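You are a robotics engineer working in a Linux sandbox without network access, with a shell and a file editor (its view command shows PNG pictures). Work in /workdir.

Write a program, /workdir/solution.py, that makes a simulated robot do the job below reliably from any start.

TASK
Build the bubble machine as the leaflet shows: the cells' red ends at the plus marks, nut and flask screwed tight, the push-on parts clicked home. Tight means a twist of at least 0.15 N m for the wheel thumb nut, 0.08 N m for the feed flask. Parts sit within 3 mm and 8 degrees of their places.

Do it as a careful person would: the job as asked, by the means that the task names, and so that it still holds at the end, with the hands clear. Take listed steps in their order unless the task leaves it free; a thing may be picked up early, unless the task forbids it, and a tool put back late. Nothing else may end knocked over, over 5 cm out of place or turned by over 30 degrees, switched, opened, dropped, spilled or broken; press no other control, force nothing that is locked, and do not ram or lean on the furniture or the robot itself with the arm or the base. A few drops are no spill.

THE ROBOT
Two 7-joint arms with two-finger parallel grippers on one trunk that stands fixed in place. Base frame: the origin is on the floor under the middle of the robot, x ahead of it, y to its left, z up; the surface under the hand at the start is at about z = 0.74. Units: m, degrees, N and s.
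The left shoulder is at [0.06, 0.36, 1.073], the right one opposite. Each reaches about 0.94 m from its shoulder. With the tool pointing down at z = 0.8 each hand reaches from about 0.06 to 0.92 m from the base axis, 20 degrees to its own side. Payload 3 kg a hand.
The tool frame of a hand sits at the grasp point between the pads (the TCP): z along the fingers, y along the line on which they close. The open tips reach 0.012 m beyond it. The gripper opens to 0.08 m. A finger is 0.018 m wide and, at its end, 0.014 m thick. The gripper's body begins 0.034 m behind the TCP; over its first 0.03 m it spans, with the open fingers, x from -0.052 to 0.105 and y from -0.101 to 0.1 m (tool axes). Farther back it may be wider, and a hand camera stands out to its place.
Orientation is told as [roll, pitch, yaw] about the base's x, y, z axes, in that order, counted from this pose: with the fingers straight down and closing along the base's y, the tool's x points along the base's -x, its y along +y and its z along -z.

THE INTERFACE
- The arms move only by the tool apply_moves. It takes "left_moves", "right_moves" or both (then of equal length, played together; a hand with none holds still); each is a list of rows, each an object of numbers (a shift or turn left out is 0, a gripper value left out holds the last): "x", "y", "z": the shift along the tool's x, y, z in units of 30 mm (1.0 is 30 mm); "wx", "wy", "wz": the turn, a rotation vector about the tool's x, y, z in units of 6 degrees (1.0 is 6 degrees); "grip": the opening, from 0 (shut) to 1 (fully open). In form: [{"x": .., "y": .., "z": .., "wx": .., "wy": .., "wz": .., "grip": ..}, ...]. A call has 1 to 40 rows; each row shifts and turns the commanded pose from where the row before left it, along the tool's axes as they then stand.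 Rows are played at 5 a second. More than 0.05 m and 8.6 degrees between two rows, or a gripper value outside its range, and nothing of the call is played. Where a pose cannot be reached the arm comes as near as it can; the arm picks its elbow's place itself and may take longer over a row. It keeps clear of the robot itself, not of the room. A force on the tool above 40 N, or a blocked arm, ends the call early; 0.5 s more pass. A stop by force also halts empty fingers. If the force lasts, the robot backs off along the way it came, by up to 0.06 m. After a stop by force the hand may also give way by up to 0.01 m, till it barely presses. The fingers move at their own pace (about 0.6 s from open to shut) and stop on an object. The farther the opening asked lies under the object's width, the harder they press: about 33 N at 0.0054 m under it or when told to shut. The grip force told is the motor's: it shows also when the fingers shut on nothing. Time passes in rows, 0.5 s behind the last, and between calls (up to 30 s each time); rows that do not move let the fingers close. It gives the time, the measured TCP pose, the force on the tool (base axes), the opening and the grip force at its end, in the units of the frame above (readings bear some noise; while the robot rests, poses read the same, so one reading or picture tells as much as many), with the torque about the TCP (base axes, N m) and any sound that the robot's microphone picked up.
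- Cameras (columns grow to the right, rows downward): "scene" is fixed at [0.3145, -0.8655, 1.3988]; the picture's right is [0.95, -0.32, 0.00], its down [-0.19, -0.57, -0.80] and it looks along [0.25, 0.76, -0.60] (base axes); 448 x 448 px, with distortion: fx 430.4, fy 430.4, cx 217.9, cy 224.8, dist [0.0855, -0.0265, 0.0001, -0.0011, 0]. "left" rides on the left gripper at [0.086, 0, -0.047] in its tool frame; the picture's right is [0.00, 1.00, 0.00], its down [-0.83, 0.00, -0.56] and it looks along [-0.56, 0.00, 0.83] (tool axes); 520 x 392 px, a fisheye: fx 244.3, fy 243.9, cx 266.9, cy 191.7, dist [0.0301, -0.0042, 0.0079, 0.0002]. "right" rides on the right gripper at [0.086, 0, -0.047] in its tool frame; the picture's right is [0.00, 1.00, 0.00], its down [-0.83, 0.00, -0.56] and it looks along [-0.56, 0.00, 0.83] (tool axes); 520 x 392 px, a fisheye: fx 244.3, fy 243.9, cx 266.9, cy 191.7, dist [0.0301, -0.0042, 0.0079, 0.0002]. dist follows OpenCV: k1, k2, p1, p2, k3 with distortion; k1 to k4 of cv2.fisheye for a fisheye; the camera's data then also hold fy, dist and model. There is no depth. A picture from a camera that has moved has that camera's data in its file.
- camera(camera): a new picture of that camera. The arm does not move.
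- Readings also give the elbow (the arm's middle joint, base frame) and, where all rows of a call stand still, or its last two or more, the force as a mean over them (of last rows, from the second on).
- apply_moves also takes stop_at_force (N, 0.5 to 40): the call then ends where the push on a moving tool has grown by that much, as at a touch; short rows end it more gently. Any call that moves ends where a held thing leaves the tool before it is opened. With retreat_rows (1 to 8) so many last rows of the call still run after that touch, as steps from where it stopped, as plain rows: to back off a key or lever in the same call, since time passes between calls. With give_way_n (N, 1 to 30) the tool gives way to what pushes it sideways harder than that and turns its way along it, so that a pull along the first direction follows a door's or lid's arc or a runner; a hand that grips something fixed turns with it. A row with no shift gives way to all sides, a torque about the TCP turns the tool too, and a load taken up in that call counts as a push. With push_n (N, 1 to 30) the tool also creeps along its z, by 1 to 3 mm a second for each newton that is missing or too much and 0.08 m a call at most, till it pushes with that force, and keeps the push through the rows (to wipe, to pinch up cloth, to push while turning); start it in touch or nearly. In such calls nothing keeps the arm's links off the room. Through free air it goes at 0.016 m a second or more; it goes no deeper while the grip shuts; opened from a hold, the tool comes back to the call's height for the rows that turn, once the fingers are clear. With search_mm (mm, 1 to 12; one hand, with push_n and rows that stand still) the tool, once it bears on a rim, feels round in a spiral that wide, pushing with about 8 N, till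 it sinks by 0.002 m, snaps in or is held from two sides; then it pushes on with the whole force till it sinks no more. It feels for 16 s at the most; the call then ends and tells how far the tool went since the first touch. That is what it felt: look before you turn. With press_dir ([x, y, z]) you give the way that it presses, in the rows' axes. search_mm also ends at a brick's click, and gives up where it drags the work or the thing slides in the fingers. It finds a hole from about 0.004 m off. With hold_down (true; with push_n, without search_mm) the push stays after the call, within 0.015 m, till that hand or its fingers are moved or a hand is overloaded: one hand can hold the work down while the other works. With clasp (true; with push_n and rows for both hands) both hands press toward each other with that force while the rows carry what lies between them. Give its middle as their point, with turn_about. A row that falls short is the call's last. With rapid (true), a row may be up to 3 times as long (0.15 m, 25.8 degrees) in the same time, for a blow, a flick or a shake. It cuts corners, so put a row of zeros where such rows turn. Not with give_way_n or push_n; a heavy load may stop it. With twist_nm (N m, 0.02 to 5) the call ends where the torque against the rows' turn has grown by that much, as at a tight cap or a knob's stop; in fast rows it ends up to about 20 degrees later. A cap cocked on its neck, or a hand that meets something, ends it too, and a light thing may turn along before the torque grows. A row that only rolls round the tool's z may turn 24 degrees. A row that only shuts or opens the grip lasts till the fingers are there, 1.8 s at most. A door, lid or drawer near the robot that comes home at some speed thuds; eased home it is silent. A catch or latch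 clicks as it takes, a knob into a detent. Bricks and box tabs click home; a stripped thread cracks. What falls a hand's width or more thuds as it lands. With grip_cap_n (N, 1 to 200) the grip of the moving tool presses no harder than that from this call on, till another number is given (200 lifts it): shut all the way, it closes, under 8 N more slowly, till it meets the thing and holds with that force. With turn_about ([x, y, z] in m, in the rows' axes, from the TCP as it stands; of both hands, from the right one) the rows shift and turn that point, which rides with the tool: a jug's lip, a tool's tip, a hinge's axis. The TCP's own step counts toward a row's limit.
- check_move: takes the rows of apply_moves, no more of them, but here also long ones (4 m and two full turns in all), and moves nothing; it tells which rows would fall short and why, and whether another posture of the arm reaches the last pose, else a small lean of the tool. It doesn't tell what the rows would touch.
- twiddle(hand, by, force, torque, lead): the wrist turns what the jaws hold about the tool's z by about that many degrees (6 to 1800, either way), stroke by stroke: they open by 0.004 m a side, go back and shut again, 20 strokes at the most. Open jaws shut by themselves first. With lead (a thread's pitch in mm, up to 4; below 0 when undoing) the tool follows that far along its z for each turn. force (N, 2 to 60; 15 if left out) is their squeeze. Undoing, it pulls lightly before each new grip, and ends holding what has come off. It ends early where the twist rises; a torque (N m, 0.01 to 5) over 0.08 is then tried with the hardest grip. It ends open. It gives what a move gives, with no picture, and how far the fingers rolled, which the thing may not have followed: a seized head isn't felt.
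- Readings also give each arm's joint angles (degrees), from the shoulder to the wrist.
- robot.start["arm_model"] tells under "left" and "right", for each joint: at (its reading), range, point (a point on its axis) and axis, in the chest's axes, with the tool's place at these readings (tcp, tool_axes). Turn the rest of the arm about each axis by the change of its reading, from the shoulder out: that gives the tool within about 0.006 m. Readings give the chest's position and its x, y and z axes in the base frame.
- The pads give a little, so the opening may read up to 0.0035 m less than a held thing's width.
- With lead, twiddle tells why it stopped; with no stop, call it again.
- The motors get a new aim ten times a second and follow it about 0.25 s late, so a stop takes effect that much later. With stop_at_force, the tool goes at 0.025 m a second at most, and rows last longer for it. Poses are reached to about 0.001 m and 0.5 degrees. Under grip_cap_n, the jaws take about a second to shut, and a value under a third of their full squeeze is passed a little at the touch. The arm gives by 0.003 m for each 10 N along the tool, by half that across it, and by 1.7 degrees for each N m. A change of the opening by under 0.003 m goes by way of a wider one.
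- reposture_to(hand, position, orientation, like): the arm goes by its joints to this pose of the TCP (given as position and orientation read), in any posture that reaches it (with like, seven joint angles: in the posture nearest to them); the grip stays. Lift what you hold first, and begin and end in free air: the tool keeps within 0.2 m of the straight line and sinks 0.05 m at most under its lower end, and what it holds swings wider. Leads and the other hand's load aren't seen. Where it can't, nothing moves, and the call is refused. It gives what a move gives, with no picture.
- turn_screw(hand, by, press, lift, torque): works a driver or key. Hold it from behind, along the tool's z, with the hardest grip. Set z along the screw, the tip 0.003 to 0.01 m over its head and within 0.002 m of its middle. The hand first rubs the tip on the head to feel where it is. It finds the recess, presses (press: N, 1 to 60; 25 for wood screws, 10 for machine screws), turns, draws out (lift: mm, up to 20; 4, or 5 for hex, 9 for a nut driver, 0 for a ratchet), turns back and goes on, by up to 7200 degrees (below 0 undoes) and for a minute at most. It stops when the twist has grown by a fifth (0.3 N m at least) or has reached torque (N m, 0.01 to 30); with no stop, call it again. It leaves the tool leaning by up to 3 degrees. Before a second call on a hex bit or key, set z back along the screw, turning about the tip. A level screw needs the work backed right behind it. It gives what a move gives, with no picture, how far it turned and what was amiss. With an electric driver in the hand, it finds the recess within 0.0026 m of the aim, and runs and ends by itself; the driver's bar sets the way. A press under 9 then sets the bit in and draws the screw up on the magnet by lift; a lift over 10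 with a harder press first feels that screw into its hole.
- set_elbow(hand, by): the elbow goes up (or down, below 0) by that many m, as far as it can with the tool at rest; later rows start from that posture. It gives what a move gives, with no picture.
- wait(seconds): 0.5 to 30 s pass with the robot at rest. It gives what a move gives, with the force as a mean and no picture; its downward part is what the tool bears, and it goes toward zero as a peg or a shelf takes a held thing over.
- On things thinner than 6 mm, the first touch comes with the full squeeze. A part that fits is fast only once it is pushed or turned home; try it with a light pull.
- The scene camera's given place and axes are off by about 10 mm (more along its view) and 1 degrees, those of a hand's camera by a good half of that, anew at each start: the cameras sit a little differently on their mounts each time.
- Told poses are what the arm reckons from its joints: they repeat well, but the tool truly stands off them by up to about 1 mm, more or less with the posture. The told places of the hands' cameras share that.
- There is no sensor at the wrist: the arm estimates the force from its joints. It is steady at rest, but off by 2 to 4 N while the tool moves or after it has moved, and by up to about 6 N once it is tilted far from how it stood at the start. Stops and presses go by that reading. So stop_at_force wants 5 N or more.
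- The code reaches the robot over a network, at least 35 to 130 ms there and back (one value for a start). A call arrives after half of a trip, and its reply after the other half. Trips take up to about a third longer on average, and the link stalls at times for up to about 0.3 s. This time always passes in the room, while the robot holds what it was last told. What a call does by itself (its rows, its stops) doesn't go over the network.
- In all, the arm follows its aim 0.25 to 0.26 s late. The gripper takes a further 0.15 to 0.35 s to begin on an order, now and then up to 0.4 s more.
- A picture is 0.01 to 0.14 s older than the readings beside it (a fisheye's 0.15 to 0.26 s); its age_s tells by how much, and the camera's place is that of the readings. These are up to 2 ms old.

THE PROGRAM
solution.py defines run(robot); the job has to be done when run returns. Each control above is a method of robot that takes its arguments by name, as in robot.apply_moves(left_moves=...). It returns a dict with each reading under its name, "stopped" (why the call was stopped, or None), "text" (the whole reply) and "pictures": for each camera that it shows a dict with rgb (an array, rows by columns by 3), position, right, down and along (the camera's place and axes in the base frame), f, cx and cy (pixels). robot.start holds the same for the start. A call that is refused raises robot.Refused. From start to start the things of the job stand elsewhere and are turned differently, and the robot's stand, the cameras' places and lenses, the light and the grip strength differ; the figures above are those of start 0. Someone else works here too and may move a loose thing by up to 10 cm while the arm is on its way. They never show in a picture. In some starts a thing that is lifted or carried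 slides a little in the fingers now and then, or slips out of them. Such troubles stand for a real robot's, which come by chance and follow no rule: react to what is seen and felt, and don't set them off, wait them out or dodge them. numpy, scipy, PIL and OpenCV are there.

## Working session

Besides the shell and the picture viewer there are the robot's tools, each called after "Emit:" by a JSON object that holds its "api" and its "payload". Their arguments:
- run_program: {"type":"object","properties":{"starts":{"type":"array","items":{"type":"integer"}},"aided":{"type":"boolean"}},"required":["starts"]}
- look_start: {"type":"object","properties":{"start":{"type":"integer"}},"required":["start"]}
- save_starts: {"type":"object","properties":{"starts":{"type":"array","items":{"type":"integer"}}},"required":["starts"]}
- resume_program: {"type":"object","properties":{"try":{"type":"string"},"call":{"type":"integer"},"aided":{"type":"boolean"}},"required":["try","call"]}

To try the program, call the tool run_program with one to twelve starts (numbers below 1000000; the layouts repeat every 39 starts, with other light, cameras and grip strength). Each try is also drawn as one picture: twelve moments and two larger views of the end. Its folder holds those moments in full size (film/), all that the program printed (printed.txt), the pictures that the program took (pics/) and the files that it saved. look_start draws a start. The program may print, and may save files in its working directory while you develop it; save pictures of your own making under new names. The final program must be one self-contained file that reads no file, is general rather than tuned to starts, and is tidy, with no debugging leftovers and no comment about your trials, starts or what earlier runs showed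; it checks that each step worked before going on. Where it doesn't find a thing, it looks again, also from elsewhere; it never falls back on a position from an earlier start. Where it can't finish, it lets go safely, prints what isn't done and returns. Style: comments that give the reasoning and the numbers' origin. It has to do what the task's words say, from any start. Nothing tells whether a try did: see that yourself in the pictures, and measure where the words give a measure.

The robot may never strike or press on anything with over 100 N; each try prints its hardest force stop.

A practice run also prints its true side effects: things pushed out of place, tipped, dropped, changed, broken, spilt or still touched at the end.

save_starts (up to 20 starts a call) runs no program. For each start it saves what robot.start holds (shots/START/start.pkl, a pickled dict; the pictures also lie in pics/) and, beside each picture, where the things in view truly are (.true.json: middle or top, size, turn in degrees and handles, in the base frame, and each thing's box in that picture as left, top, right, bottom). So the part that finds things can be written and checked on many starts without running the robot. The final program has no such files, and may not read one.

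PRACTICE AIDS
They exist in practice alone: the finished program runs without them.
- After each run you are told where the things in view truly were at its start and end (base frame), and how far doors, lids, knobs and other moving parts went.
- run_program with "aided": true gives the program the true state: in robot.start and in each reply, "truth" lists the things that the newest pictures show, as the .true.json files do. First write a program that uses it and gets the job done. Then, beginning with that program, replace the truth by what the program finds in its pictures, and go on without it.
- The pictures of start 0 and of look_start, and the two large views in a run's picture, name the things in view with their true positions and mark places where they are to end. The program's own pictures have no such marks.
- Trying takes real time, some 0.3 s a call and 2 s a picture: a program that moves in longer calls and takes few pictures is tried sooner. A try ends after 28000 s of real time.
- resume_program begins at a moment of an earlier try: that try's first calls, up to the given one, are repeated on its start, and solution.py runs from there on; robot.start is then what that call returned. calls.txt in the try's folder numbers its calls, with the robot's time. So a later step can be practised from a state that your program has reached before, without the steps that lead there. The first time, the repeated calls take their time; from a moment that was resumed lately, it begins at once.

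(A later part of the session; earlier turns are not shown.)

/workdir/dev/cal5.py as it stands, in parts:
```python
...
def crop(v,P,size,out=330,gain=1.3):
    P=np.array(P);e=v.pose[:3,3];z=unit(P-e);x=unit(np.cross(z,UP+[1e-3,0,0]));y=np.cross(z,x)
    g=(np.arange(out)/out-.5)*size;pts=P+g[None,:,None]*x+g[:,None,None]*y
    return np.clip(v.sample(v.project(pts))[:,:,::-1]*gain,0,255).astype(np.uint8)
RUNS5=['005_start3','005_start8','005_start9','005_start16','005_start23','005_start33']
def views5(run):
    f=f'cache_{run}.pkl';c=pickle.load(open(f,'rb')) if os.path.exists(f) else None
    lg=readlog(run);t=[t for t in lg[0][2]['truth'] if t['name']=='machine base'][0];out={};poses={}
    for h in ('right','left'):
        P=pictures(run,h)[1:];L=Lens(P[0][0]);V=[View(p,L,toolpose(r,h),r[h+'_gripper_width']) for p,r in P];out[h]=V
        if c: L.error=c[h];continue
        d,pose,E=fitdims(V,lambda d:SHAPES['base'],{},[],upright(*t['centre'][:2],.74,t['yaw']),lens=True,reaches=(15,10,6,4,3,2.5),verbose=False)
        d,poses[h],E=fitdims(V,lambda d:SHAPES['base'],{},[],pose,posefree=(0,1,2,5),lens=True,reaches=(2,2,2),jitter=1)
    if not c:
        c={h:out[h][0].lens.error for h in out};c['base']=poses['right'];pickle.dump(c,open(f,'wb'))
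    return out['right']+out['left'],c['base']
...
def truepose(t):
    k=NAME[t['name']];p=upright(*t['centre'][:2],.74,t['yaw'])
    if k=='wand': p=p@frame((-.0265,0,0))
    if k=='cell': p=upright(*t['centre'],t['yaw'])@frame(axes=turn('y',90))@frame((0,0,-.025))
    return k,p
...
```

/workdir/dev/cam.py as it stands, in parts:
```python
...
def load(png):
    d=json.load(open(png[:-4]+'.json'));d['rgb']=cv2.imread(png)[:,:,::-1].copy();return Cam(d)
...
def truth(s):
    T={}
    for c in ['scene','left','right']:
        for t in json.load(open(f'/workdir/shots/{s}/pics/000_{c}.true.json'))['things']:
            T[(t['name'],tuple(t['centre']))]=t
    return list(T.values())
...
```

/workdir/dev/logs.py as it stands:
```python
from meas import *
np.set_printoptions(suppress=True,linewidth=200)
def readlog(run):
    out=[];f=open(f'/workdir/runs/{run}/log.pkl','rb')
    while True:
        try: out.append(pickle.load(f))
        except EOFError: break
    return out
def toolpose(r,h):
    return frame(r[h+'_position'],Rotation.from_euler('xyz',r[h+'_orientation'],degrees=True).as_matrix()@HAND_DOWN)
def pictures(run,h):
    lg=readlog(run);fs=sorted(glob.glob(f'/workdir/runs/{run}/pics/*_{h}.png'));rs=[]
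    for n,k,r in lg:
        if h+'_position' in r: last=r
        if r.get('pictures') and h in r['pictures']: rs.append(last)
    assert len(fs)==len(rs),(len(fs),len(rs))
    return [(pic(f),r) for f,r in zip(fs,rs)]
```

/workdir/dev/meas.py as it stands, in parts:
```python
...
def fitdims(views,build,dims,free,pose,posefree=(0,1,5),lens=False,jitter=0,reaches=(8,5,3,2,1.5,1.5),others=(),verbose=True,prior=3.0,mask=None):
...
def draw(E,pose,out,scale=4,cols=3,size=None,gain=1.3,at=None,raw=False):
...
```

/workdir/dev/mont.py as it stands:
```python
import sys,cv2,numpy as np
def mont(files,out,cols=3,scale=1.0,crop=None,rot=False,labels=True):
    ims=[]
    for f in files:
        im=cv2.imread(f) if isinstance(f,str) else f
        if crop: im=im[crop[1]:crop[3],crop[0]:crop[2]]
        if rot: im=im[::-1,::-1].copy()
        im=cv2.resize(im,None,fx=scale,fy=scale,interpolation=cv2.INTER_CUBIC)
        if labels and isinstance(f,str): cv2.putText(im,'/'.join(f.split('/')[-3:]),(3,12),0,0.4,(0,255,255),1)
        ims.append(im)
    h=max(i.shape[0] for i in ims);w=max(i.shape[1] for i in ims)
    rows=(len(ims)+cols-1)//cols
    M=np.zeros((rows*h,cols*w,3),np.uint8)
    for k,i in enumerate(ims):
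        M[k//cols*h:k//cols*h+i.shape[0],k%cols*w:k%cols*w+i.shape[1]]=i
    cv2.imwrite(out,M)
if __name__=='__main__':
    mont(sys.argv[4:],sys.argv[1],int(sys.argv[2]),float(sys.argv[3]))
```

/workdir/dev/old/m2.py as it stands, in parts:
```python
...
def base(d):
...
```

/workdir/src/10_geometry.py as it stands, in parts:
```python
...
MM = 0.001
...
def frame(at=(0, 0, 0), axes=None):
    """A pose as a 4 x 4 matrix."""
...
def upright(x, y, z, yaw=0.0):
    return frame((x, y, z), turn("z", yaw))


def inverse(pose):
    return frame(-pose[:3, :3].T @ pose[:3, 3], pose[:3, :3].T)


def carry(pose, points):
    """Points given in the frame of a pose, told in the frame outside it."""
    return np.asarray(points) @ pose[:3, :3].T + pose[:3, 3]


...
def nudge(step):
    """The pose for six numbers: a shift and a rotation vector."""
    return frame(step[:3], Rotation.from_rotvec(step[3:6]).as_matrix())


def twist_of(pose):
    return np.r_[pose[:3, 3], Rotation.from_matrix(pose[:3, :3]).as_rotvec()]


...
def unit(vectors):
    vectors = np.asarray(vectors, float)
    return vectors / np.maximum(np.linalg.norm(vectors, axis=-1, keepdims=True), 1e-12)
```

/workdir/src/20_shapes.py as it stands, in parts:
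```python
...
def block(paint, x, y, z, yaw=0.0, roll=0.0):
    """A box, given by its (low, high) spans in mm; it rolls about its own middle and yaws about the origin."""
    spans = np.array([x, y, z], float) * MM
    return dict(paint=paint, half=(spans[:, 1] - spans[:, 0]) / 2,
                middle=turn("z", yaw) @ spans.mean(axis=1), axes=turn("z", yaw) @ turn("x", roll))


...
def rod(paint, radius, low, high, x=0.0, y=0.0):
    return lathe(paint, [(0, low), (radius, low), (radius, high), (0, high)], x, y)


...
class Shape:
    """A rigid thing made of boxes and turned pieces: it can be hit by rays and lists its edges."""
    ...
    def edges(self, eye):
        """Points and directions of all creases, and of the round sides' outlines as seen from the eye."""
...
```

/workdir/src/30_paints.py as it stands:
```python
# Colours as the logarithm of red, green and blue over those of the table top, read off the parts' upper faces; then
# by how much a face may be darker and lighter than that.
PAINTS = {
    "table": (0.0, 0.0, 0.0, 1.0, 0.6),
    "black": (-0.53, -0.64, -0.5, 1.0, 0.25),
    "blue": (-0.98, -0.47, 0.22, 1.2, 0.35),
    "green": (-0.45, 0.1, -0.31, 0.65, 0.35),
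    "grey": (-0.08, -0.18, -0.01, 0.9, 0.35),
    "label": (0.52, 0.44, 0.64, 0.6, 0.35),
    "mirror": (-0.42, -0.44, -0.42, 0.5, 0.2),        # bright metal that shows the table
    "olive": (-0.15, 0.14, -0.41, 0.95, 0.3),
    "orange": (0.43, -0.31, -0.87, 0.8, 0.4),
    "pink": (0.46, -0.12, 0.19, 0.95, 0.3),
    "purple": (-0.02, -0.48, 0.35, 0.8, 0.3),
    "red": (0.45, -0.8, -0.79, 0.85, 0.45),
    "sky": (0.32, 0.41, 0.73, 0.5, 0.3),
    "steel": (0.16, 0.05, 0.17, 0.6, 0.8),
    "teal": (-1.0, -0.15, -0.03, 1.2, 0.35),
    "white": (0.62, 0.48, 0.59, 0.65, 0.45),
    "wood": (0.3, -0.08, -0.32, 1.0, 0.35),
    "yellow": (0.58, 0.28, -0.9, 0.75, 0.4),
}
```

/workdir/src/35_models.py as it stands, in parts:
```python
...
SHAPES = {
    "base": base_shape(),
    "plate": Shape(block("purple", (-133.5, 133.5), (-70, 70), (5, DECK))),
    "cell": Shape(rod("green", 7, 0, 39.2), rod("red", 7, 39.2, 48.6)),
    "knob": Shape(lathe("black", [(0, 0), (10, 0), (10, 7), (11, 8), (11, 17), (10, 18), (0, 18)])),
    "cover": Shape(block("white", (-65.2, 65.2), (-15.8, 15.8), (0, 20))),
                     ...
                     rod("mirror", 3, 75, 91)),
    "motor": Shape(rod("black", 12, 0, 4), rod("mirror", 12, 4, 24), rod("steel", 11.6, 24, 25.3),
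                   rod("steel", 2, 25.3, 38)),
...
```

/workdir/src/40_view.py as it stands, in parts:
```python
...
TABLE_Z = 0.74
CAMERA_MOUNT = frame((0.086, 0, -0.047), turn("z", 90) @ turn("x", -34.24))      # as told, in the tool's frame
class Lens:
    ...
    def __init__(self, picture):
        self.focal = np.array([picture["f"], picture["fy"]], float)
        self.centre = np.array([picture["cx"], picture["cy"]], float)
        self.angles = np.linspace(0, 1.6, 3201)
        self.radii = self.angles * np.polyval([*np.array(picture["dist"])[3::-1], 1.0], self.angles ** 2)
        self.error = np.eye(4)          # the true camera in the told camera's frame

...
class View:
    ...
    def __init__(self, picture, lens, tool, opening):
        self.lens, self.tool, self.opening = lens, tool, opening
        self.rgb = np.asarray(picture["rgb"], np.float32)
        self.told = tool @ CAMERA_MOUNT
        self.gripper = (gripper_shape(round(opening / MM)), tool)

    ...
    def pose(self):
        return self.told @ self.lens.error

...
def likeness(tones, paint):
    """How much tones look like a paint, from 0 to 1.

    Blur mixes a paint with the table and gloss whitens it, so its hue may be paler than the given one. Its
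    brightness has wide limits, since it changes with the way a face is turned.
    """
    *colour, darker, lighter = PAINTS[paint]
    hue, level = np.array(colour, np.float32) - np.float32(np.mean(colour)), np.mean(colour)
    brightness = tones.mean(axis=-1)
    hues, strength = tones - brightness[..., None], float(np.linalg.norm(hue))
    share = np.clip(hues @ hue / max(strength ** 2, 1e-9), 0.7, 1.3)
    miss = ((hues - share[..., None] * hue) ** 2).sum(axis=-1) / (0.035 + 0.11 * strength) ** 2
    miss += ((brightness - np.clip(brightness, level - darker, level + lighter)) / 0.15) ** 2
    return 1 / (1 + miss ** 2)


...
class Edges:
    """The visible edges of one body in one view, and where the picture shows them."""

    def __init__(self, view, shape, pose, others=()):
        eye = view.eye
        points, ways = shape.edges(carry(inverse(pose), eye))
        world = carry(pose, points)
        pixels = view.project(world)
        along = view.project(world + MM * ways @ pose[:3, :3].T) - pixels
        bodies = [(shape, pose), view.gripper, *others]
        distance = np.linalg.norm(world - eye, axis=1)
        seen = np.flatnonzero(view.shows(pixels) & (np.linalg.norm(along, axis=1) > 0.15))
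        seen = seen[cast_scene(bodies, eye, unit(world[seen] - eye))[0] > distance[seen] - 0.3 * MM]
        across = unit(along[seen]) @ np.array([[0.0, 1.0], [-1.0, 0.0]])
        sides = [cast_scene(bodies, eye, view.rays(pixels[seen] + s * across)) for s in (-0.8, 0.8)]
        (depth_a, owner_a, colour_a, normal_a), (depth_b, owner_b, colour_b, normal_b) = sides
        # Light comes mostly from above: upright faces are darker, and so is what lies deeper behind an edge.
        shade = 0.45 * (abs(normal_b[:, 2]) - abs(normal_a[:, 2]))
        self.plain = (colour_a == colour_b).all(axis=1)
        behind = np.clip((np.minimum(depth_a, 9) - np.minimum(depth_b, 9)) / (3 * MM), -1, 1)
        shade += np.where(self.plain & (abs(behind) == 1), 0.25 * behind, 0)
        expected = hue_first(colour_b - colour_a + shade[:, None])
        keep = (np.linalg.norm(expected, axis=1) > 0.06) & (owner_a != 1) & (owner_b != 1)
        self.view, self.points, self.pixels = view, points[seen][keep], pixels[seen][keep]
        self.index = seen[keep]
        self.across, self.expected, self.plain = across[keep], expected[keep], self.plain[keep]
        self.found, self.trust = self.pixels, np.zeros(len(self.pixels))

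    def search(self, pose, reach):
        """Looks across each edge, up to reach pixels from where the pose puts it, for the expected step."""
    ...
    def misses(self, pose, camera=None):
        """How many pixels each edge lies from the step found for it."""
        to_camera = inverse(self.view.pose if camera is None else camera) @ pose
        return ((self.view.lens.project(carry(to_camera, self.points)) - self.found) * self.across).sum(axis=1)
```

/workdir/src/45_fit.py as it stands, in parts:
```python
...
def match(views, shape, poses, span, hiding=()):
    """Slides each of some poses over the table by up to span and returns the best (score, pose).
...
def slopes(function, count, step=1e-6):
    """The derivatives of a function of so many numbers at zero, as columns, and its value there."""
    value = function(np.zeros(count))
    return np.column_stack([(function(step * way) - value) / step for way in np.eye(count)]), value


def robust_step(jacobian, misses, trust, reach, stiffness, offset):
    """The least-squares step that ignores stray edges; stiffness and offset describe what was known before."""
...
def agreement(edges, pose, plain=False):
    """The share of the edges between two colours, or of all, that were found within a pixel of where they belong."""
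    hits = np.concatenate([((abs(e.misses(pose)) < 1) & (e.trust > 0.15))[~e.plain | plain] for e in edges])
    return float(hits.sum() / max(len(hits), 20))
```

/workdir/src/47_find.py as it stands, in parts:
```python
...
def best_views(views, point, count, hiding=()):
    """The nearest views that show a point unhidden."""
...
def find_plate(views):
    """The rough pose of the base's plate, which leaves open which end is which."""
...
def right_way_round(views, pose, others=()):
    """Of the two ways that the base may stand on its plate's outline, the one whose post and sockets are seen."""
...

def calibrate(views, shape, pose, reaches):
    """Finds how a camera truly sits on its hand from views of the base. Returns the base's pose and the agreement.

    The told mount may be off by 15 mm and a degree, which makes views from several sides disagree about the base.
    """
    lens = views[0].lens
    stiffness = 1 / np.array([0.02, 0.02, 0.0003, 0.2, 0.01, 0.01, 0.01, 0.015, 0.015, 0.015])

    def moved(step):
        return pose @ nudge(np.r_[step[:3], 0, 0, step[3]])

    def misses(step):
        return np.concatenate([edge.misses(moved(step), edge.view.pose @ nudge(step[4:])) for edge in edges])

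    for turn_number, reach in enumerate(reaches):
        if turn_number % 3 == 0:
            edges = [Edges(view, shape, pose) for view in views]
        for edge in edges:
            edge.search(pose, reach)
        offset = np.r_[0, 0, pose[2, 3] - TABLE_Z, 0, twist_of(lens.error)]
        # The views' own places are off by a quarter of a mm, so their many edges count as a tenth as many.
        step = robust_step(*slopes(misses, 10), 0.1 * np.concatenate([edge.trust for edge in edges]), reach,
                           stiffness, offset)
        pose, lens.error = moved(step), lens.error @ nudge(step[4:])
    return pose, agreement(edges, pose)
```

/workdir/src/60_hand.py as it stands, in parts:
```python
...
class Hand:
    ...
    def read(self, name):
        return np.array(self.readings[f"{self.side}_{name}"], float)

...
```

View /workdir/v/a.png

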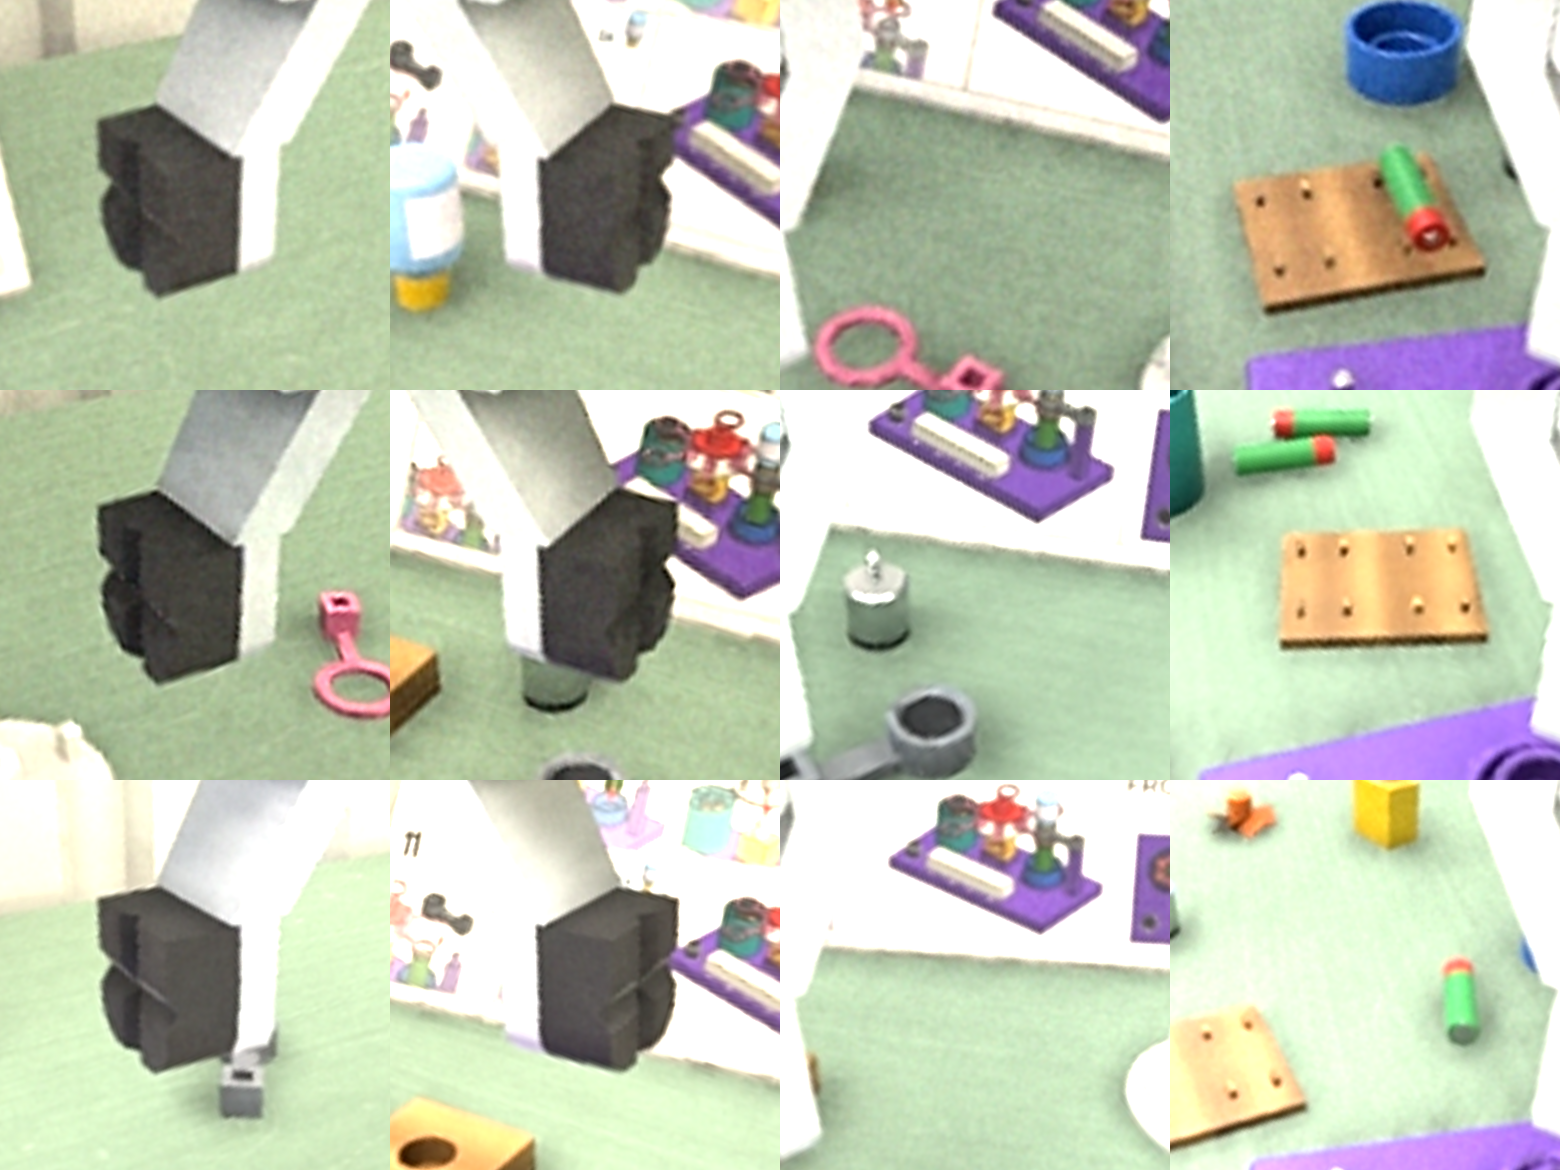

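```bash
cd /workdir/dev && python - <<'EOF'
import re
p='/workdir/src/40_view.py';s=open(p).read()
s=s.replace('''    def __init__(self, view, shape, pose, others=()):
        eye = view.eye
        points, ways = shape.edges(carry(inverse(pose), eye))
''','''    def __init__(self, view, shape, pose, others=(), only=None):
        """With only, a test of points in the shape's frame, the shape is a piece of the gripper itself."""
        eye = view.eye
        points, ways = shape.edges(carry(inverse(pose), eye))
        if only:
            points, ways = points[only(points)], ways[only(points)]
''').replace("bodies = [(shape, pose), view.gripper, *others]","bodies = [(shape, pose), *([] if only else [view.gripper]), *others]")
open(p,'w').write(s)
EOF
cat > f2.py <<'EOF'
from cal5 import *
def tips(o,b,z,x=9):
    o=o/MM/2
    return Shape(*[block(p,(x-1,x),sorted((s*(o+i),s*(o+j))),(-9,z)) for s in (-1,1) for p,i,j in (('black',0,b),('white',b,14.3))])
only=lambda p,o:(p[:,0]>8.9*MM)&(p[:,2]>-4*MM)&(abs(abs(p[:,1])-o/2-5.5*MM)<4.2*MM)
R=[]
for run in RUNS5:
    V,B=views5(run)
    for vs in (V[:10],V[10:]):
        out=[]
        for v in vs:
            T=v.told0@inverse(CAMERA_MOUNT) if hasattr(v,'told0') else v.tool
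            sh=tips(v.opening,9.3,9);e=Edges(v,sh,v.tool,only=lambda p:only(p,v.opening));e.search(v.tool,4);m=e.misses(v.tool)
            tip=e.points[:,2]>8.9*MM;r=[]
            for s in (-1,1):
                for sel,ax in ((~tip,1),(tip,2)):
                    k=sel&(np.sign(e.points[:,1])==s)&(e.trust>.3);d=np.zeros(3);d[ax]=1e-4*(s if ax==1 else 1)
                    j=(e.misses(v.tool@frame(d))-m)/.1;r.append(np.median(-m[k]/j[k]) if k.sum()>1 else np.nan)
            out.append(r)
        out=np.array(out);R.append(np.nanmedian(out,0));print(run,round(v.opening*1e3,1),R[-1].round(2),np.nanstd(out,0).round(2),len(e.points))
R=np.array(R);print(R[::2].mean(0),R[1::2].mean(0))
EOF
python f2.py
```

```text
005_start3 80.0 [0.36 0.51 0.59 0.49] [0.1  0.03 0.11 0.05] 46
005_start3 79.5 [0.18 0.31 1.07 0.39] [0.11 0.08 0.11 0.07] 46
005_start8 79.8 [0.46 0.23 0.56 0.25] [0.08 0.21 0.1  0.1 ] 46
005_start8 80.1 [ 0.   -0.73  1.02 -0.86] [0.06 0.41 0.07 0.03] 46
005_start9 80.0 [ 0.23 -0.15  0.7   0.13] [0.11 0.03 0.1  0.07] 46
005_start9 80.0 [ 0.36 -0.36  1.06 -0.65] [0.16 0.62 0.14 0.02] 46
005_start16 79.4 [0.2  0.37 0.58 0.4 ] [0.1  0.41 0.1  0.06] 46
005_start16 80.2 [ 0.27  0.08  0.66 -0.04] [0.06 0.04 0.07 0.04] 46
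005_start23 80.1 [0.16 0.14 0.62 0.31] [0.08 0.04 0.09 0.37] 46
005_start23 80.1 [0.3  0.22 0.7  0.08] [0.1  0.05 0.11 0.02] 46
005_start33 79.8 [ 0.29 -0.35  0.75 -0.24] [0.08 0.63 0.09 0.12] 46
005_start33 79.5 [ 0.42 -0.12  0.71 -0.36] [0.09 0.3  0.1  0.02] 46
[0.28163866 0.12519603 0.63349099 0.22454346] [ 0.25332395 -0.09974213  0.8670575  -0.23957277]
```

```bash
cd /workdir/dev && python - <<'EOF'
p='/workdir/src/35_models.py';s=open(p).read()
s+='''

def fingertip_shape(opening):
    """The faces of the fingertips that the camera sees: a black pad on a white backing, at an opening in mm."""
    return Shape(*[block(paint, (8, 9), sorted((s * (opening / 2 + inner), s * (opening / 2 + outer))), (-9, 9))
                   for s in (-1, 1) for paint, inner, outer in (("black", 0, 9.8), ("white", 9.8, 14.3))])
'''
open(p,'w').write(s)
p='/workdir/src/47_find.py';s=open(p).read()
i=s.index('def calibrate(')
s=s[:i]+'''def fingertip_edges(view):
    """The two sharp edges of each finger's pad: its tip, and the line along its white backing."""
    def sharp(points):
        outward = (abs(points[:, 1]) - view.opening / 2) / MM
        return (points[:, 0] > 8.9 * MM) & (points[:, 2] > -4 * MM) & (outward > 1.3) & (outward < 10)

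    return Edges(view, fingertip_shape(view.opening / MM), view.tool, only=sharp)


def calibrate(views, shape, pose, reaches):
    """Finds how a camera truly sits on its hand from views of the base. Returns the base's pose and the agreement.

    The told mount may be off by 15 mm and a degree, which makes views from several sides disagree about the base.
    Once it is within a few pixels, the fingertips pin it down where it matters most: at the TCP.
    """
    lens = views[0].lens
    stiffness = 1 / np.array([0.02, 0.02, 0.0003, 0.2, 0.01, 0.01, 0.01, 0.015, 0.015, 0.015])

    def moved(step):
        return pose @ nudge(np.r_[step[:3], 0, 0, step[3]])

    def misses(step):
        return np.concatenate([edge.misses(moved(step) if edge in edges else edge.view.tool,
                                           edge.view.pose @ nudge(step[4:])) for edge in edges + tips])

    for turn_number, reach in enumerate(reaches):
        if turn_number % 3 == 0:
            edges = [Edges(view, shape, pose) for view in views]
            tips = [fingertip_edges(view) for view in views if reach <= 4]
        for edge in edges + tips:
            edge.search(pose if edge in edges else edge.view.tool, reach)
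        offset = np.r_[0, 0, pose[2, 3] - TABLE_Z, 0, twist_of(lens.error)]
        # The views' own places are off by a quarter of a mm, so their many edges count as a tenth as many.
        trust = np.concatenate([edge.trust * (0.1 if edge in edges else 0.5) for edge in edges + tips])
        step = robust_step(*slopes(misses, 10), trust, reach, stiffness, offset)
        pose, lens.error = moved(step), lens.error @ nudge(step[4:])
    return pose, agreement(edges, pose)
'''
open(p,'w').write(s)
EOF
cat > a8b.py <<'EOF'
from cal5 import *
import time
for run in RUNS5:
    V,B=views5(run)
    for vs in (V[:10],V[10:]):
      out=[];ref=None
      for sub in ((0,1,2,3,4,5,6,7),(1,2,3,5,6),(1,3,5),(1,2,6)):
        t0=time.time();vs[0].lens.error=np.eye(4);W=[vs[i] for i in sub];p=find_plate([vs[7]])
        p,a=calibrate(W,SHAPES['plate'],p,(16,12,8,5,3,2));p=right_way_round(W,p);p,a=calibrate(W,SHAPES['base'],p,(4,3,2,2,2))
        cam=CAMERA_MOUNT@vs[0].lens.error
        if ref is None: ref=cam;rp=p
        d=cam@inverse(ref);e=twist_of(d)
        out.append(f'{a:.2f} {(e[:3]*1e3).round(1)} {np.degrees(e[3:]).round(2)} {((p-rp)[:3,3]*1e3).round(1)}' if len(sub)<8 else f'{a:.2f} {((p-B)[:3,3]*1e3).round(1)}')
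      print(' | '.join(out))
EOF
python a8b.py
cat > f3.py <<'EOF'
from cal5 import *
allp=pickle.load(open('parts5.pkl','rb'));ims=[]
for run in RUNS5:
    V,B=views5(run);p=[p for k,p in allp[run] if k=='motor'][0];sh=SHAPES['motor'];vs=best_views(V,carry(p,sh.middle),3)
    for v in vs: ims.append(crop(v,carry(p,sh.middle),.07,250,1.5))
mont(ims,'../v/a.png',6)
EOF
python f3.py
```

```text
0.87 [-0.  -0.1  0.6] | 0.86 [-0. -0.  0.] [-0.   -0.   -0.02] [-0.   0.   0.1] | 0.89 [-0. -0. -0.] [-0.03 -0.02 -0.01] [-0.  -0.   0.1] | 0.87 [-0.  0.  0.] [ 0.05 -0.02  0.04] [ 0.1 -0.   0.1]
0.88 [-0.3 -0.   0.7] | 0.87 [-0. -0.  0.] [-0.01 -0.02 -0.04] [0.  0.  0.1] | 0.87 [ 0. -0.  0.] [ 0.   -0.02 -0.05] [0.  0.  0.1] | 0.87 [-0. -0. -0.] [ 0.   -0.02 -0.01] [-0.  -0.1  0. ]
0.84 [-0.1 -0.1  0.4] | 0.83 [ 0. -0.  0.] [ 0.01 -0.02 -0.04] [-0.1  0.   0.1] | 0.82 [ 0. -0.  0.] [-0.02 -0.03 -0.02] [0.  0.  0.1] | 0.81 [ 0.  -0.  -0.1] [ 0.06  0.05 -0.05] [-0.1 -0.2  0.1]
0.81 [-0.9  0.7  1. ] | 0.80 [-0.   0.   0.1] [-0.    0.01  0.02] [-0.  0. -0.] | 0.86 [-0.1 -0.   0.1] [-0.05  0.01  0.04] [-0.1 -0.  -0.3] | 0.74 [-0.   0.   0.1] [-0.01  0.03  0.05] [ 0.1  0.1 -0.1]
0.88 [-0.1 -0.1 -0.1] | 0.87 [-0.  -0.1  0.1] [ 0.01  0.01 -0.13] [-0.1  0.  -0.1] | 0.90 [-0.  0.  0.] [0.   0.01 0.07] [-0.1  0.  -0.1] | 0.88 [-0.  -0.1  0.1] [ 0.01 -0.02 -0.11] [ 0.   0.1 -0.1]
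0.86 [-0.1  0.2 -0.1] | 0.85 [-0.  0.  0.] [-0.    0.   -0.01] [-0.  0. -0.] | 0.90 [-0.  -0.   0.1] [-0.03 -0.   -0.07] [-0.2 -0.  -0.2] | 0.82 [-0.  0.  0.] [-0.01 -0.02  0.02] [ 0.1 -0.1  0. ]
0.86 [-0.2 -0.   0.6] | 0.86 [0.  0.  0.1] [-0.01 -0.03  0.1 ] [-0.   0.   0.1] | 0.90 [0.1 0.1 0.1] [-0.09 -0.1   0.3 ] [0. 0. 0.] | 0.85 [0. 0. 0.] [0.07 0.02 0.15] [ 0.1 -0.1  0.1]
0.85 [-0.1 -0.3  0.7] | 0.84 [-0. -0.  0.] [-0.    0.01  0.  ] [ 0. -0.  0.] | 0.86 [-0.  -0.   0.1] [-0.   -0.01  0.05] [0.  0.1 0. ] | 0.81 [ 0.  0. -0.] [0.01 0.03 0.02] [-0. -0. -0.]
0.88 [-0.1 -0.1  0.3] | 0.86 [-0. -0.  0.] [-0.   -0.01 -0.07] [-0.  0.  0.] | 0.88 [-0.1  0.1  0. ] [-0.01 -0.03  0.18] [-0.  -0.1  0.1] | 0.86 [-0.  -0.1  0. ] [-0.07  0.01 -0.14] [-0.2  0.3 -0. ]
0.86 [ 0.5 -0.   0.4] | 0.84 [-0.  0.  0.] [-0.01  0.01  0.02] [-0. -0.  0.] | 0.87 [0.  0.2 0.1] [-0.01 -0.03  0.4 ] [ 0.1 -0.  -0. ] | 0.84 [-0.  0.  0.] [-0.04  0.05  0.01] [-0.1  0.3 -0. ]
0.86 [-0.2 -0.1 -0.2] | 0.84 [-0.  0.  0.] [-0.   -0.02  0.05] [-0.1  0.   0. ] | 0.88 [-0.   0.1  0.1] [-0.07 -0.1   0.21] [-0.  -0.1 -0.1] | 0.85 [-0.  0. -0.] [0.03 0.03 0.09] [-0.1 -0.   0.1]
0.89 [ 0.1  0.3 -0.2] | 0.88 [-0.  0.  0.] [ 0.01 -0.    0.05] [ 0.  0. -0.] | 0.89 [ 0.   0.  -0.1] [ 0.04 -0.01 -0.01] [-0. -0. -0.] | 0.89 [-0.1 -0.   0. ] [-0.06 -0.03  0.04] [0.2 0.1 0. ]
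```

View /workdir/v/a.png

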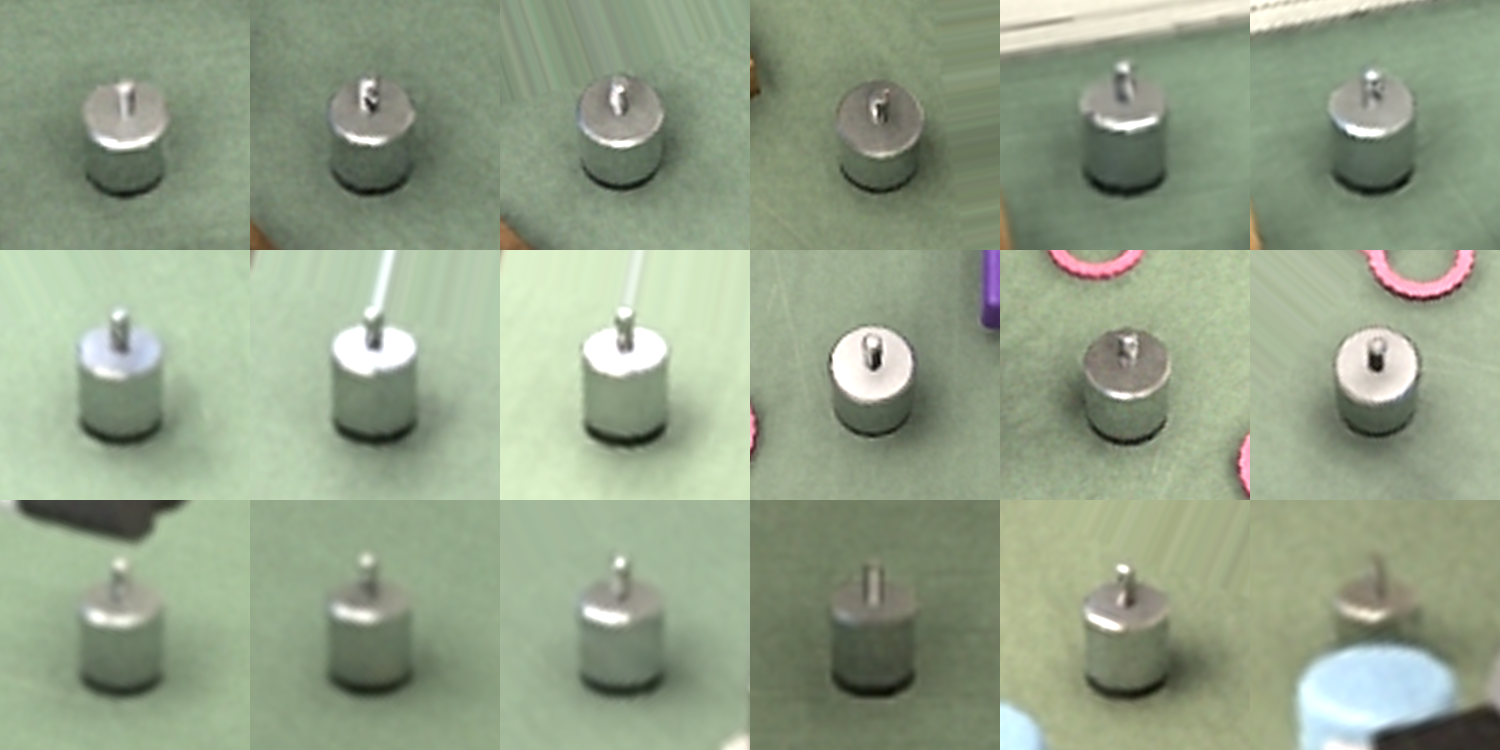

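```bash
cd /workdir/dev && python - <<'EOF'
p='/workdir/src/30_paints.py';s=open(p).read()
s=s.replace('"steel": (0.16, 0.05, 0.17, 0.6, 0.8),','"steel": (0.14, 0.04, 0.2, 0.6, 0.8),')
open(p,'w').write(s)
p='/workdir/src/40_view.py';s=open(p).read()
s=s.replace('''    miss = ((hues - share[..., None] * hue) ** 2).sum(axis=-1) / (0.035 + 0.11 * strength) ** 2
''','''    slack = 0.065 if paint == "steel" else 0.035 + 0.11 * strength          # steel takes on the hue of the room
    miss = ((hues - share[..., None] * hue) ** 2).sum(axis=-1) / slack ** 2
''')
open(p,'w').write(s)
p='/workdir/src/35_models.py';s=open(p).read()
s=s.replace('''rod("black", 12, 0, 4), rod("mirror", 12, 4, 24)''','''rod("black", 12, 0, 2.5), rod("mirror", 12, 2.5, 24)''')
open(p,'w').write(s)
EOF
cat > f4.py <<'EOF'
from cal5 import *
allp=pickle.load(open('parts5.pkl','rb'));ims=[]
for run in RUNS5:
    V,B=views5(run);p=[truepose(t)[1] for t in C.truth(int(run.split('start')[1])) if t['name']=='fan motor'][0];sh=SHAPES['motor'];vs=best_views(V,carry(p,sh.middle),3)
    sc,q=match(vs,sh,[p],.015);q2,ag=fit(vs,sh,q);print(run,round(sc,2),round(ag,2),((q[:3,3]-p[:3,3])*1e3).round(1),((q2[:3,3]-p[:3,3])*1e3).round(1),[round(match([v],sh,[p],.015)[0],2) for v in vs],[((fit([v],sh,q)[0]-q2)[:2,3]*1e3).round(1) for v in vs])
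    E=[Edges(v,sh,q2) for v in vs]
    for e in E: e.search(q2,2)
    ims+=draw(E,q2,None,scale=1.7)
mont(ims,'../v/a.png',6)
EOF
python f4.py
```

```text
005_start3 0.42 0.62 [-1.2  1.2  0. ] [-0.4  0.8  0. ] [0.42, 0.4, 0.46] [array([ 0.4, -0.9]), array([0.3, 0.7]), array([0.3, 1.4])]
005_start8 0.41 0.69 [1.2 0.  0. ] [2.7 0.2 0. ] [0.6, 0.34, 0.41] [array([-2. , -1.6]), array([ 0.8, -0.3]), array([-0. ,  0.3])]
005_start9 0.38 0.84 [-1.2  4.8  0. ] [-1.4  4.6  0. ] [0.23, 0.47, 0.5] [array([ 0.5, -0. ]), array([-0.8,  0.8]), array([-0.2,  0.2])]
005_start16 0.54 0.49 [-1.2  0.   0. ] [-0.8  0.   0. ] [0.6, 0.48, 0.57] [array([-0.8,  1.3]), array([ 0.7, -0.9]), array([ 0.1, -0.5])]
005_start23 0.27 0.71 [-1.2  3.6  0. ] [1.3 4.1 0. ] [0.34, 0.28, 0.27] [array([ 1.3, -1.3]), array([0.4, 0.9]), array([-0.2,  0.2])]
005_start33 0.42 0.65 [0.  1.2 0. ] [2. 1. 0.] [0.33, 0.53, 0.5] [array([ 1.6, -0.3]), array([-1.1,  1.3]), array([1.1, 2.9])]
```

View /workdir/v/a.png

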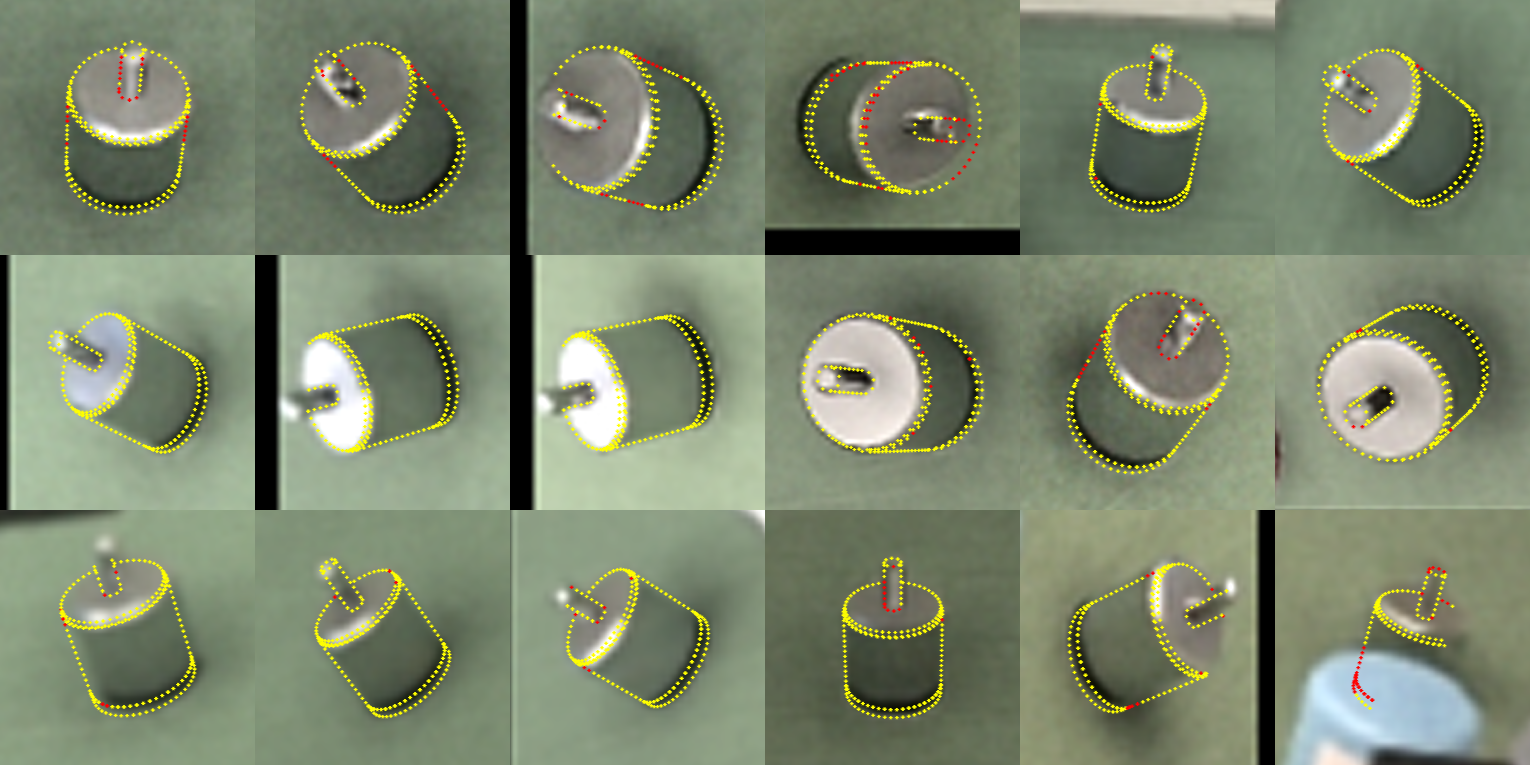

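```bash
cd /workdir/dev && python - <<'EOF'
s=open('cal5.py').read()
a=s.index("        d,pose,E=fitdims(V");b=s.index("    if not c:")
s=s[:a]+'''        W=[v for v in V if v.opening>.07];pose,_=calibrate(W,SHAPES['plate'],upright(*t['centre'][:2],.74,t['yaw']),(16,12,8,5,3,2));poses[h],_=calibrate(W,SHAPES['base'],pose,(4,3,2,2,2))
'''+s[b:]
open('cal5.py','w').write(s)
EOF
rm cache_005*; python cal5.py; cat m5.py; python f4.py; python a8.py s
```

```text
from a6 import *
G=lambda d:type('g',(),d)
def arm(d):
    g=G(d);return Shape(*square_tube('grey',(g.i,g.i),(g.o,g.o),0,g.h),block('grey',(g.o,g.x-g.R+.3),(-g.w,g.w),(0,g.t)),lathe('grey',[(2,0),(g.R,0),(g.R,g.ch),(g.r,g.ch),(g.r,4),(2,4)],g.x))
def flask(d):
    g=G(d);return Shape(rod('yellow',g.r,0,g.n),lathe('sky',[(0,g.n),(g.r+1,g.n),(g.R-2,g.s-3),(g.R,g.s),(g.R,g.h-g.c),(g.R-g.c,g.h),(0,g.h)]),tube('label',g.R,g.R+.1,g.l0,g.l1))
def fan(d):
    g=G(d);return Shape(rod('orange',g.r,0,g.h),*[block('orange',(7,g.R),(-g.w,g.w),(g.z-.7,g.z+.7),yaw=72*k,roll=g.roll*5) for k in range(5)])
def motor(d):
    g=G(d);return Shape(rod('black',g.R,0,g.f),rod('steel',g.R,g.f,g.h),rod('steel',g.r,g.h,g.h2))
def cover(d):
    g=G(d);return Shape(block('white',(-g.a,g.a),(-g.b,g.b),(0,g.h)))
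def rack(d):
    g=G(d);return Shape(block('wood',(-g.a,g.a),(-g.b,g.b),(0,g.h)))
def cell(d):
    g=G(d);return Shape(rod('green',g.R,g.a,g.m),rod('red',g.R,g.m,g.b))
J=dict(arm=(arm,dict(i=4.4,o=9,h=16,x=52.3,R=14.5,r=10.5,w=5.5,t=8,ch=18)),flask=(flask,dict(r=9.5,n=16,R=17,s=23,h=62,c=2,l0=27,l1=52)),
 fan=(fan,dict(r=7.5,h=22,R=21,w=6,z=5,roll=6)),fan2=(fan,dict(r=7.5,h=22,R=21,w=6,z=5,roll=-6)),motor=(motor,dict(R=12,f=4,h=25.5,r=2,h2=38)),cover=(cover,dict(a=65,b=16,h=20)),rack=(rack,dict(a=40.5,b=35.5,h=6)),stand=(rack,dict(a=28,b=28,h=18)))
allp=pickle.load(open('parts5.pkl','rb'));ims=[];VV={r:views5(r)[0] for r in RUNS5}
for k in sys.argv[1:]:
    f,d0=J[k];D=[];n=0
    for run in RUNS5:
        for kk,p in allp[run]:
            if kk==k.rstrip('2'):
                vs=nearv(VV[run],carry(p,SHAPES[kk].middle),7)
                if kk=='fan': p=match(vs[:4],f(d0),[p@upright(0,0,0,y) for y in range(0,72,6)],.004)[1]
                d,p,E=fitdims(vs,f,d0,[],p,reaches=(4,3),verbose=False)
                d,p,E=fitdims(vs,f,d,list(d),p,reaches=(3,2.5,2,2,2),jitter=1.5,verbose=False);D.append([*d.values(),agreement(E,p)])
                if n<5: ims+=draw(E[:1],p,None,scale=2.2);n+=1
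    print(k,' '.join(f'{a}={m:.2f}({s:.2f})' for a,m,s in zip([*d0,'agree'],np.median(D,0),np.std(D,0))))
mont(ims,'../v/a.png',5)
005_start3 0.41 0.6 [-1.2  1.2  0. ] [-0.3  0.9  0. ] [0.42, 0.4, 0.46] [array([ 0.4, -1.2]), array([0.3, 0.6]), array([0.4, 1.5])]
005_start8 0.42 0.69 [1.2 0.  0. ] [ 1.9 -0.1  0. ] [0.6, 0.34, 0.41] [array([-1.1, -1.3]), array([ 0.1, -0. ]), array([-0.1,  0.7])]
005_start9 0.39 0.8 [-1.2  4.8  0. ] [-1.2  4.3  0. ] [0.23, 0.48, 0.51] [array([ 0.5, -0.1]), array([-0.7,  0.7]), array([-0.3,  1. ])]
005_start16 0.54 0.47 [-1.2  0.   0. ] [-1.   0.2  0. ] [0.6, 0.49, 0.57] [array([-0.6,  1.3]), array([ 0.9, -1.2]), array([-0.1, -0.7])]
005_start23 0.27 0.71 [-1.2  3.6  0. ] [1.8 5.1 0. ] [0.33, 0.27, 0.27] [array([ 0.8, -2.1]), array([-0.3,  0.4]), array([0.3, 0.7])]
005_start33 0.43 0.66 [0.  1.2 0. ] [1.6 0.8 0. ] [0.33, 0.53, 0.5] [array([ 1.6, -0.2]), array([-1.2,  0.8]), array([0.9, 2.3])]
005_start3 22s hub 0.87(0.4), cover 0.92(0.7), rack 0.81, stand 0.90, duct 0.81, dish 0.71(1.0), nut 0.93, gearbox 0.79(2.2), wick 0.82(1.4), flask 0.73, fan 0.76, wand 0.90(0.4), wand 0.91(1.0), wand 0.89(0.5), wand 0.89(0.7), wand 0.90(0.5), wand 0.93(0.5), cell 0.82(1.3), cell 0.81(1.1), arm 0.81, knob 0.81(0.4), motor 0.55(NONE)
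005_start8 25s hub 0.85(1.4), cover 0.86(0.9), rack 0.92, stand 0.90, duct 0.77, dish 0.78(1.8), nut 0.94, gearbox 0.73(1.4), wick 0.93(0.8), flask 0.77, fan 0.86, wand 0.90(1.5), wand 0.85(0.7), wand 0.88(1.4), wand 0.90(1.0), wand 0.92(0.9), wand 0.91(0.6), cell 0.82(2.5), cell 0.83(2.4), arm 0.73, knob 0.73(0.4), motor 0.55(NONE)
005_start9 20s hub 0.84(1.1), cover 0.92(0.6), rack 0.90, stand 0.76, duct 0.89, dish 0.79(1.4), nut 0.93, gearbox 0.82(3.4), wick 0.94(1.9), flask 0.72, fan 0.74, wand 0.88(1.1), wand 0.94(0.7), wand 0.92(0.8), wand 0.95(0.4), wand 0.88(0.4), wand 0.88(0.1), cell 0.87(1.7), cell 0.84(0.9), arm 0.76, knob 0.80(0.4), motor 0.55(NONE)
005_start16 18s hub 0.89(0.8), cover 0.91(0.5), rack 0.97, stand 0.93, duct 0.85, dish 0.77(1.3), nut 0.92, gearbox 0.75(0.7), wick 0.93(1.2), flask 0.86, fan 0.85, wand 0.89(0.2), wand 0.88(0.3), wand 0.87(0.5), wand 0.89(0.8), wand 0.90(0.5), wand 0.84(0.7), cell 0.82(3.7), cell 0.84(1.6), arm 0.80, knob 0.83(0.6), motor 0.55(NONE)
005_start23 23s hub 0.85(0.8), cover 0.91(0.8), rack 0.89, stand 0.90, duct 0.78, dish 0.83(1.0), nut 0.91, gearbox 0.62(3.1), wick 0.88(1.7), flask 0.78, fan 0.81, wand 0.82(1.2), wand 0.84(0.3), wand 0.85(0.2), wand 0.75(1.1), wand 0.90(1.1), wand 0.86(1.0), cell 0.87(1.7), cell 0.82(1.2), arm 0.79, knob 0.82(0.9), motor 0.55(NONE)
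005_start33 18s hub 0.83(0.5), cover 0.91(1.1), rack 0.94, stand 0.81, duct 0.88, dish 0.81(0.7), nut 0.92, gearbox 0.70(0.9), wick 0.96(1.4), flask 0.76, fan 0.76, wand 0.89(1.2), wand 0.91(0.4), wand 0.93(1.0), wand 0.89(0.5), wand 0.88(0.9), wand 0.93(0.4), cell 0.82(0.3), cell 0.83(1.0), arm 0.79, knob 0.72(0.1), motor 0.55(NONE)
```

```bash
cd /workdir/dev && cat > f5.py <<'EOF'
from cal5 import *
G=lambda d:type('g',(),d)
def motor(d):
    g=G(d);return Shape(rod('black',g.R,g.b,g.f),rod('mirror',g.R,g.f,g.m),rod('steel',g.R-.4,g.m,g.h),rod('steel',2,g.h,g.h2))
ims=[]
for run in RUNS5:
    V,B=views5(run);p=[truepose(t)[1] for t in C.truth(int(run.split('start')[1])) if t['name']=='fan motor'][0];sh=SHAPES['motor'];vs=best_views(V,carry(p,sh.middle),7)
    d,p2,E=fitdims(vs,motor,dict(R=12,b=0,f=2.5,m=24,h=25.3,h2=38),['R','b','f','m','h','h2'],p,posefree=(0,1),reaches=(3,2.5,2,2,2));print('    ',((p2-p)[:2,3]*1e3).round(1),[round(float(np.degrees(np.arcsin(unit(v.eye-p[:3,3])[2])))) for v in vs])
    for v in vs[:3]:
        e=Edges(v,sh,p);e.search(p,2);ims+=draw([e],p,None,scale=1.7)
mont(ims,'../v/a.png',6)
EOF
python f5.py
```

```text
rms 0.57 n 737.0 / 1931 pose [0.5856 0.029  0.74  ] -107.0 0.0
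   R=12.35(0.14), b=1.78(0.40), f=5.81(0.36), m=25.72(0.36), h=25.55(0.45), h2=36.78(0.69)
     [-0.4  1. ] [54, 52, 59, 52, 51, 47, 46]
rms 0.53 n 659.0 / 1789 pose [0.7122 0.0726 0.74  ] -118.0 0.0
   R=12.26(0.16), b=0.21(0.40), f=4.14(0.36), m=23.90(0.39), h=23.75(0.47), h2=35.44(0.62)
     [ 2.2 -0.4] [64, 40, 47, 42, 48, 43, 42]
rms 0.47 n 1300.0 / 1587 pose [0.3862 0.2296 0.74  ] -114.0 0.0
   R=11.68(0.10), b=1.68(0.31), f=5.58(0.27), m=26.16(0.26), h=26.70(0.26), h2=38.69(0.64)
     [-0.8  1.6] [39, 36, 36, 39, 28, 32, 31]
rms 0.54 n 1151.0 / 1705 pose [ 0.5185 -0.1097  0.74  ] 2.0 0.0
   R=11.40(0.06), b=0.29(0.31), f=4.36(0.24), m=26.00(0.22), h=26.28(0.24), h2=38.06(0.81)
     [-0.5  0.3] [66, 57, 68, 53, 57, 57, 43]
rms 0.46 n 675.0 / 1564 pose [0.6896 0.3448 0.74  ] 118.0 0.0
   R=12.25(0.19), b=2.64(0.44), f=6.79(0.45), m=26.43(0.42), h=24.36(3.00), h2=36.16(0.85)
     [-0.4  1.8] [33, 29, 30, 22, 26, 24, 27]
rms 0.55 n 691.0 / 1389 pose [0.7408 0.1726 0.74  ] 44.0 0.0
   R=12.10(0.16), b=1.67(0.38), f=5.85(0.34), m=25.58(0.26), h=25.52(0.35), h2=38.39(1.18)
     [0.8 0.6] [36, 37, 30, 25, 27, 23]
```

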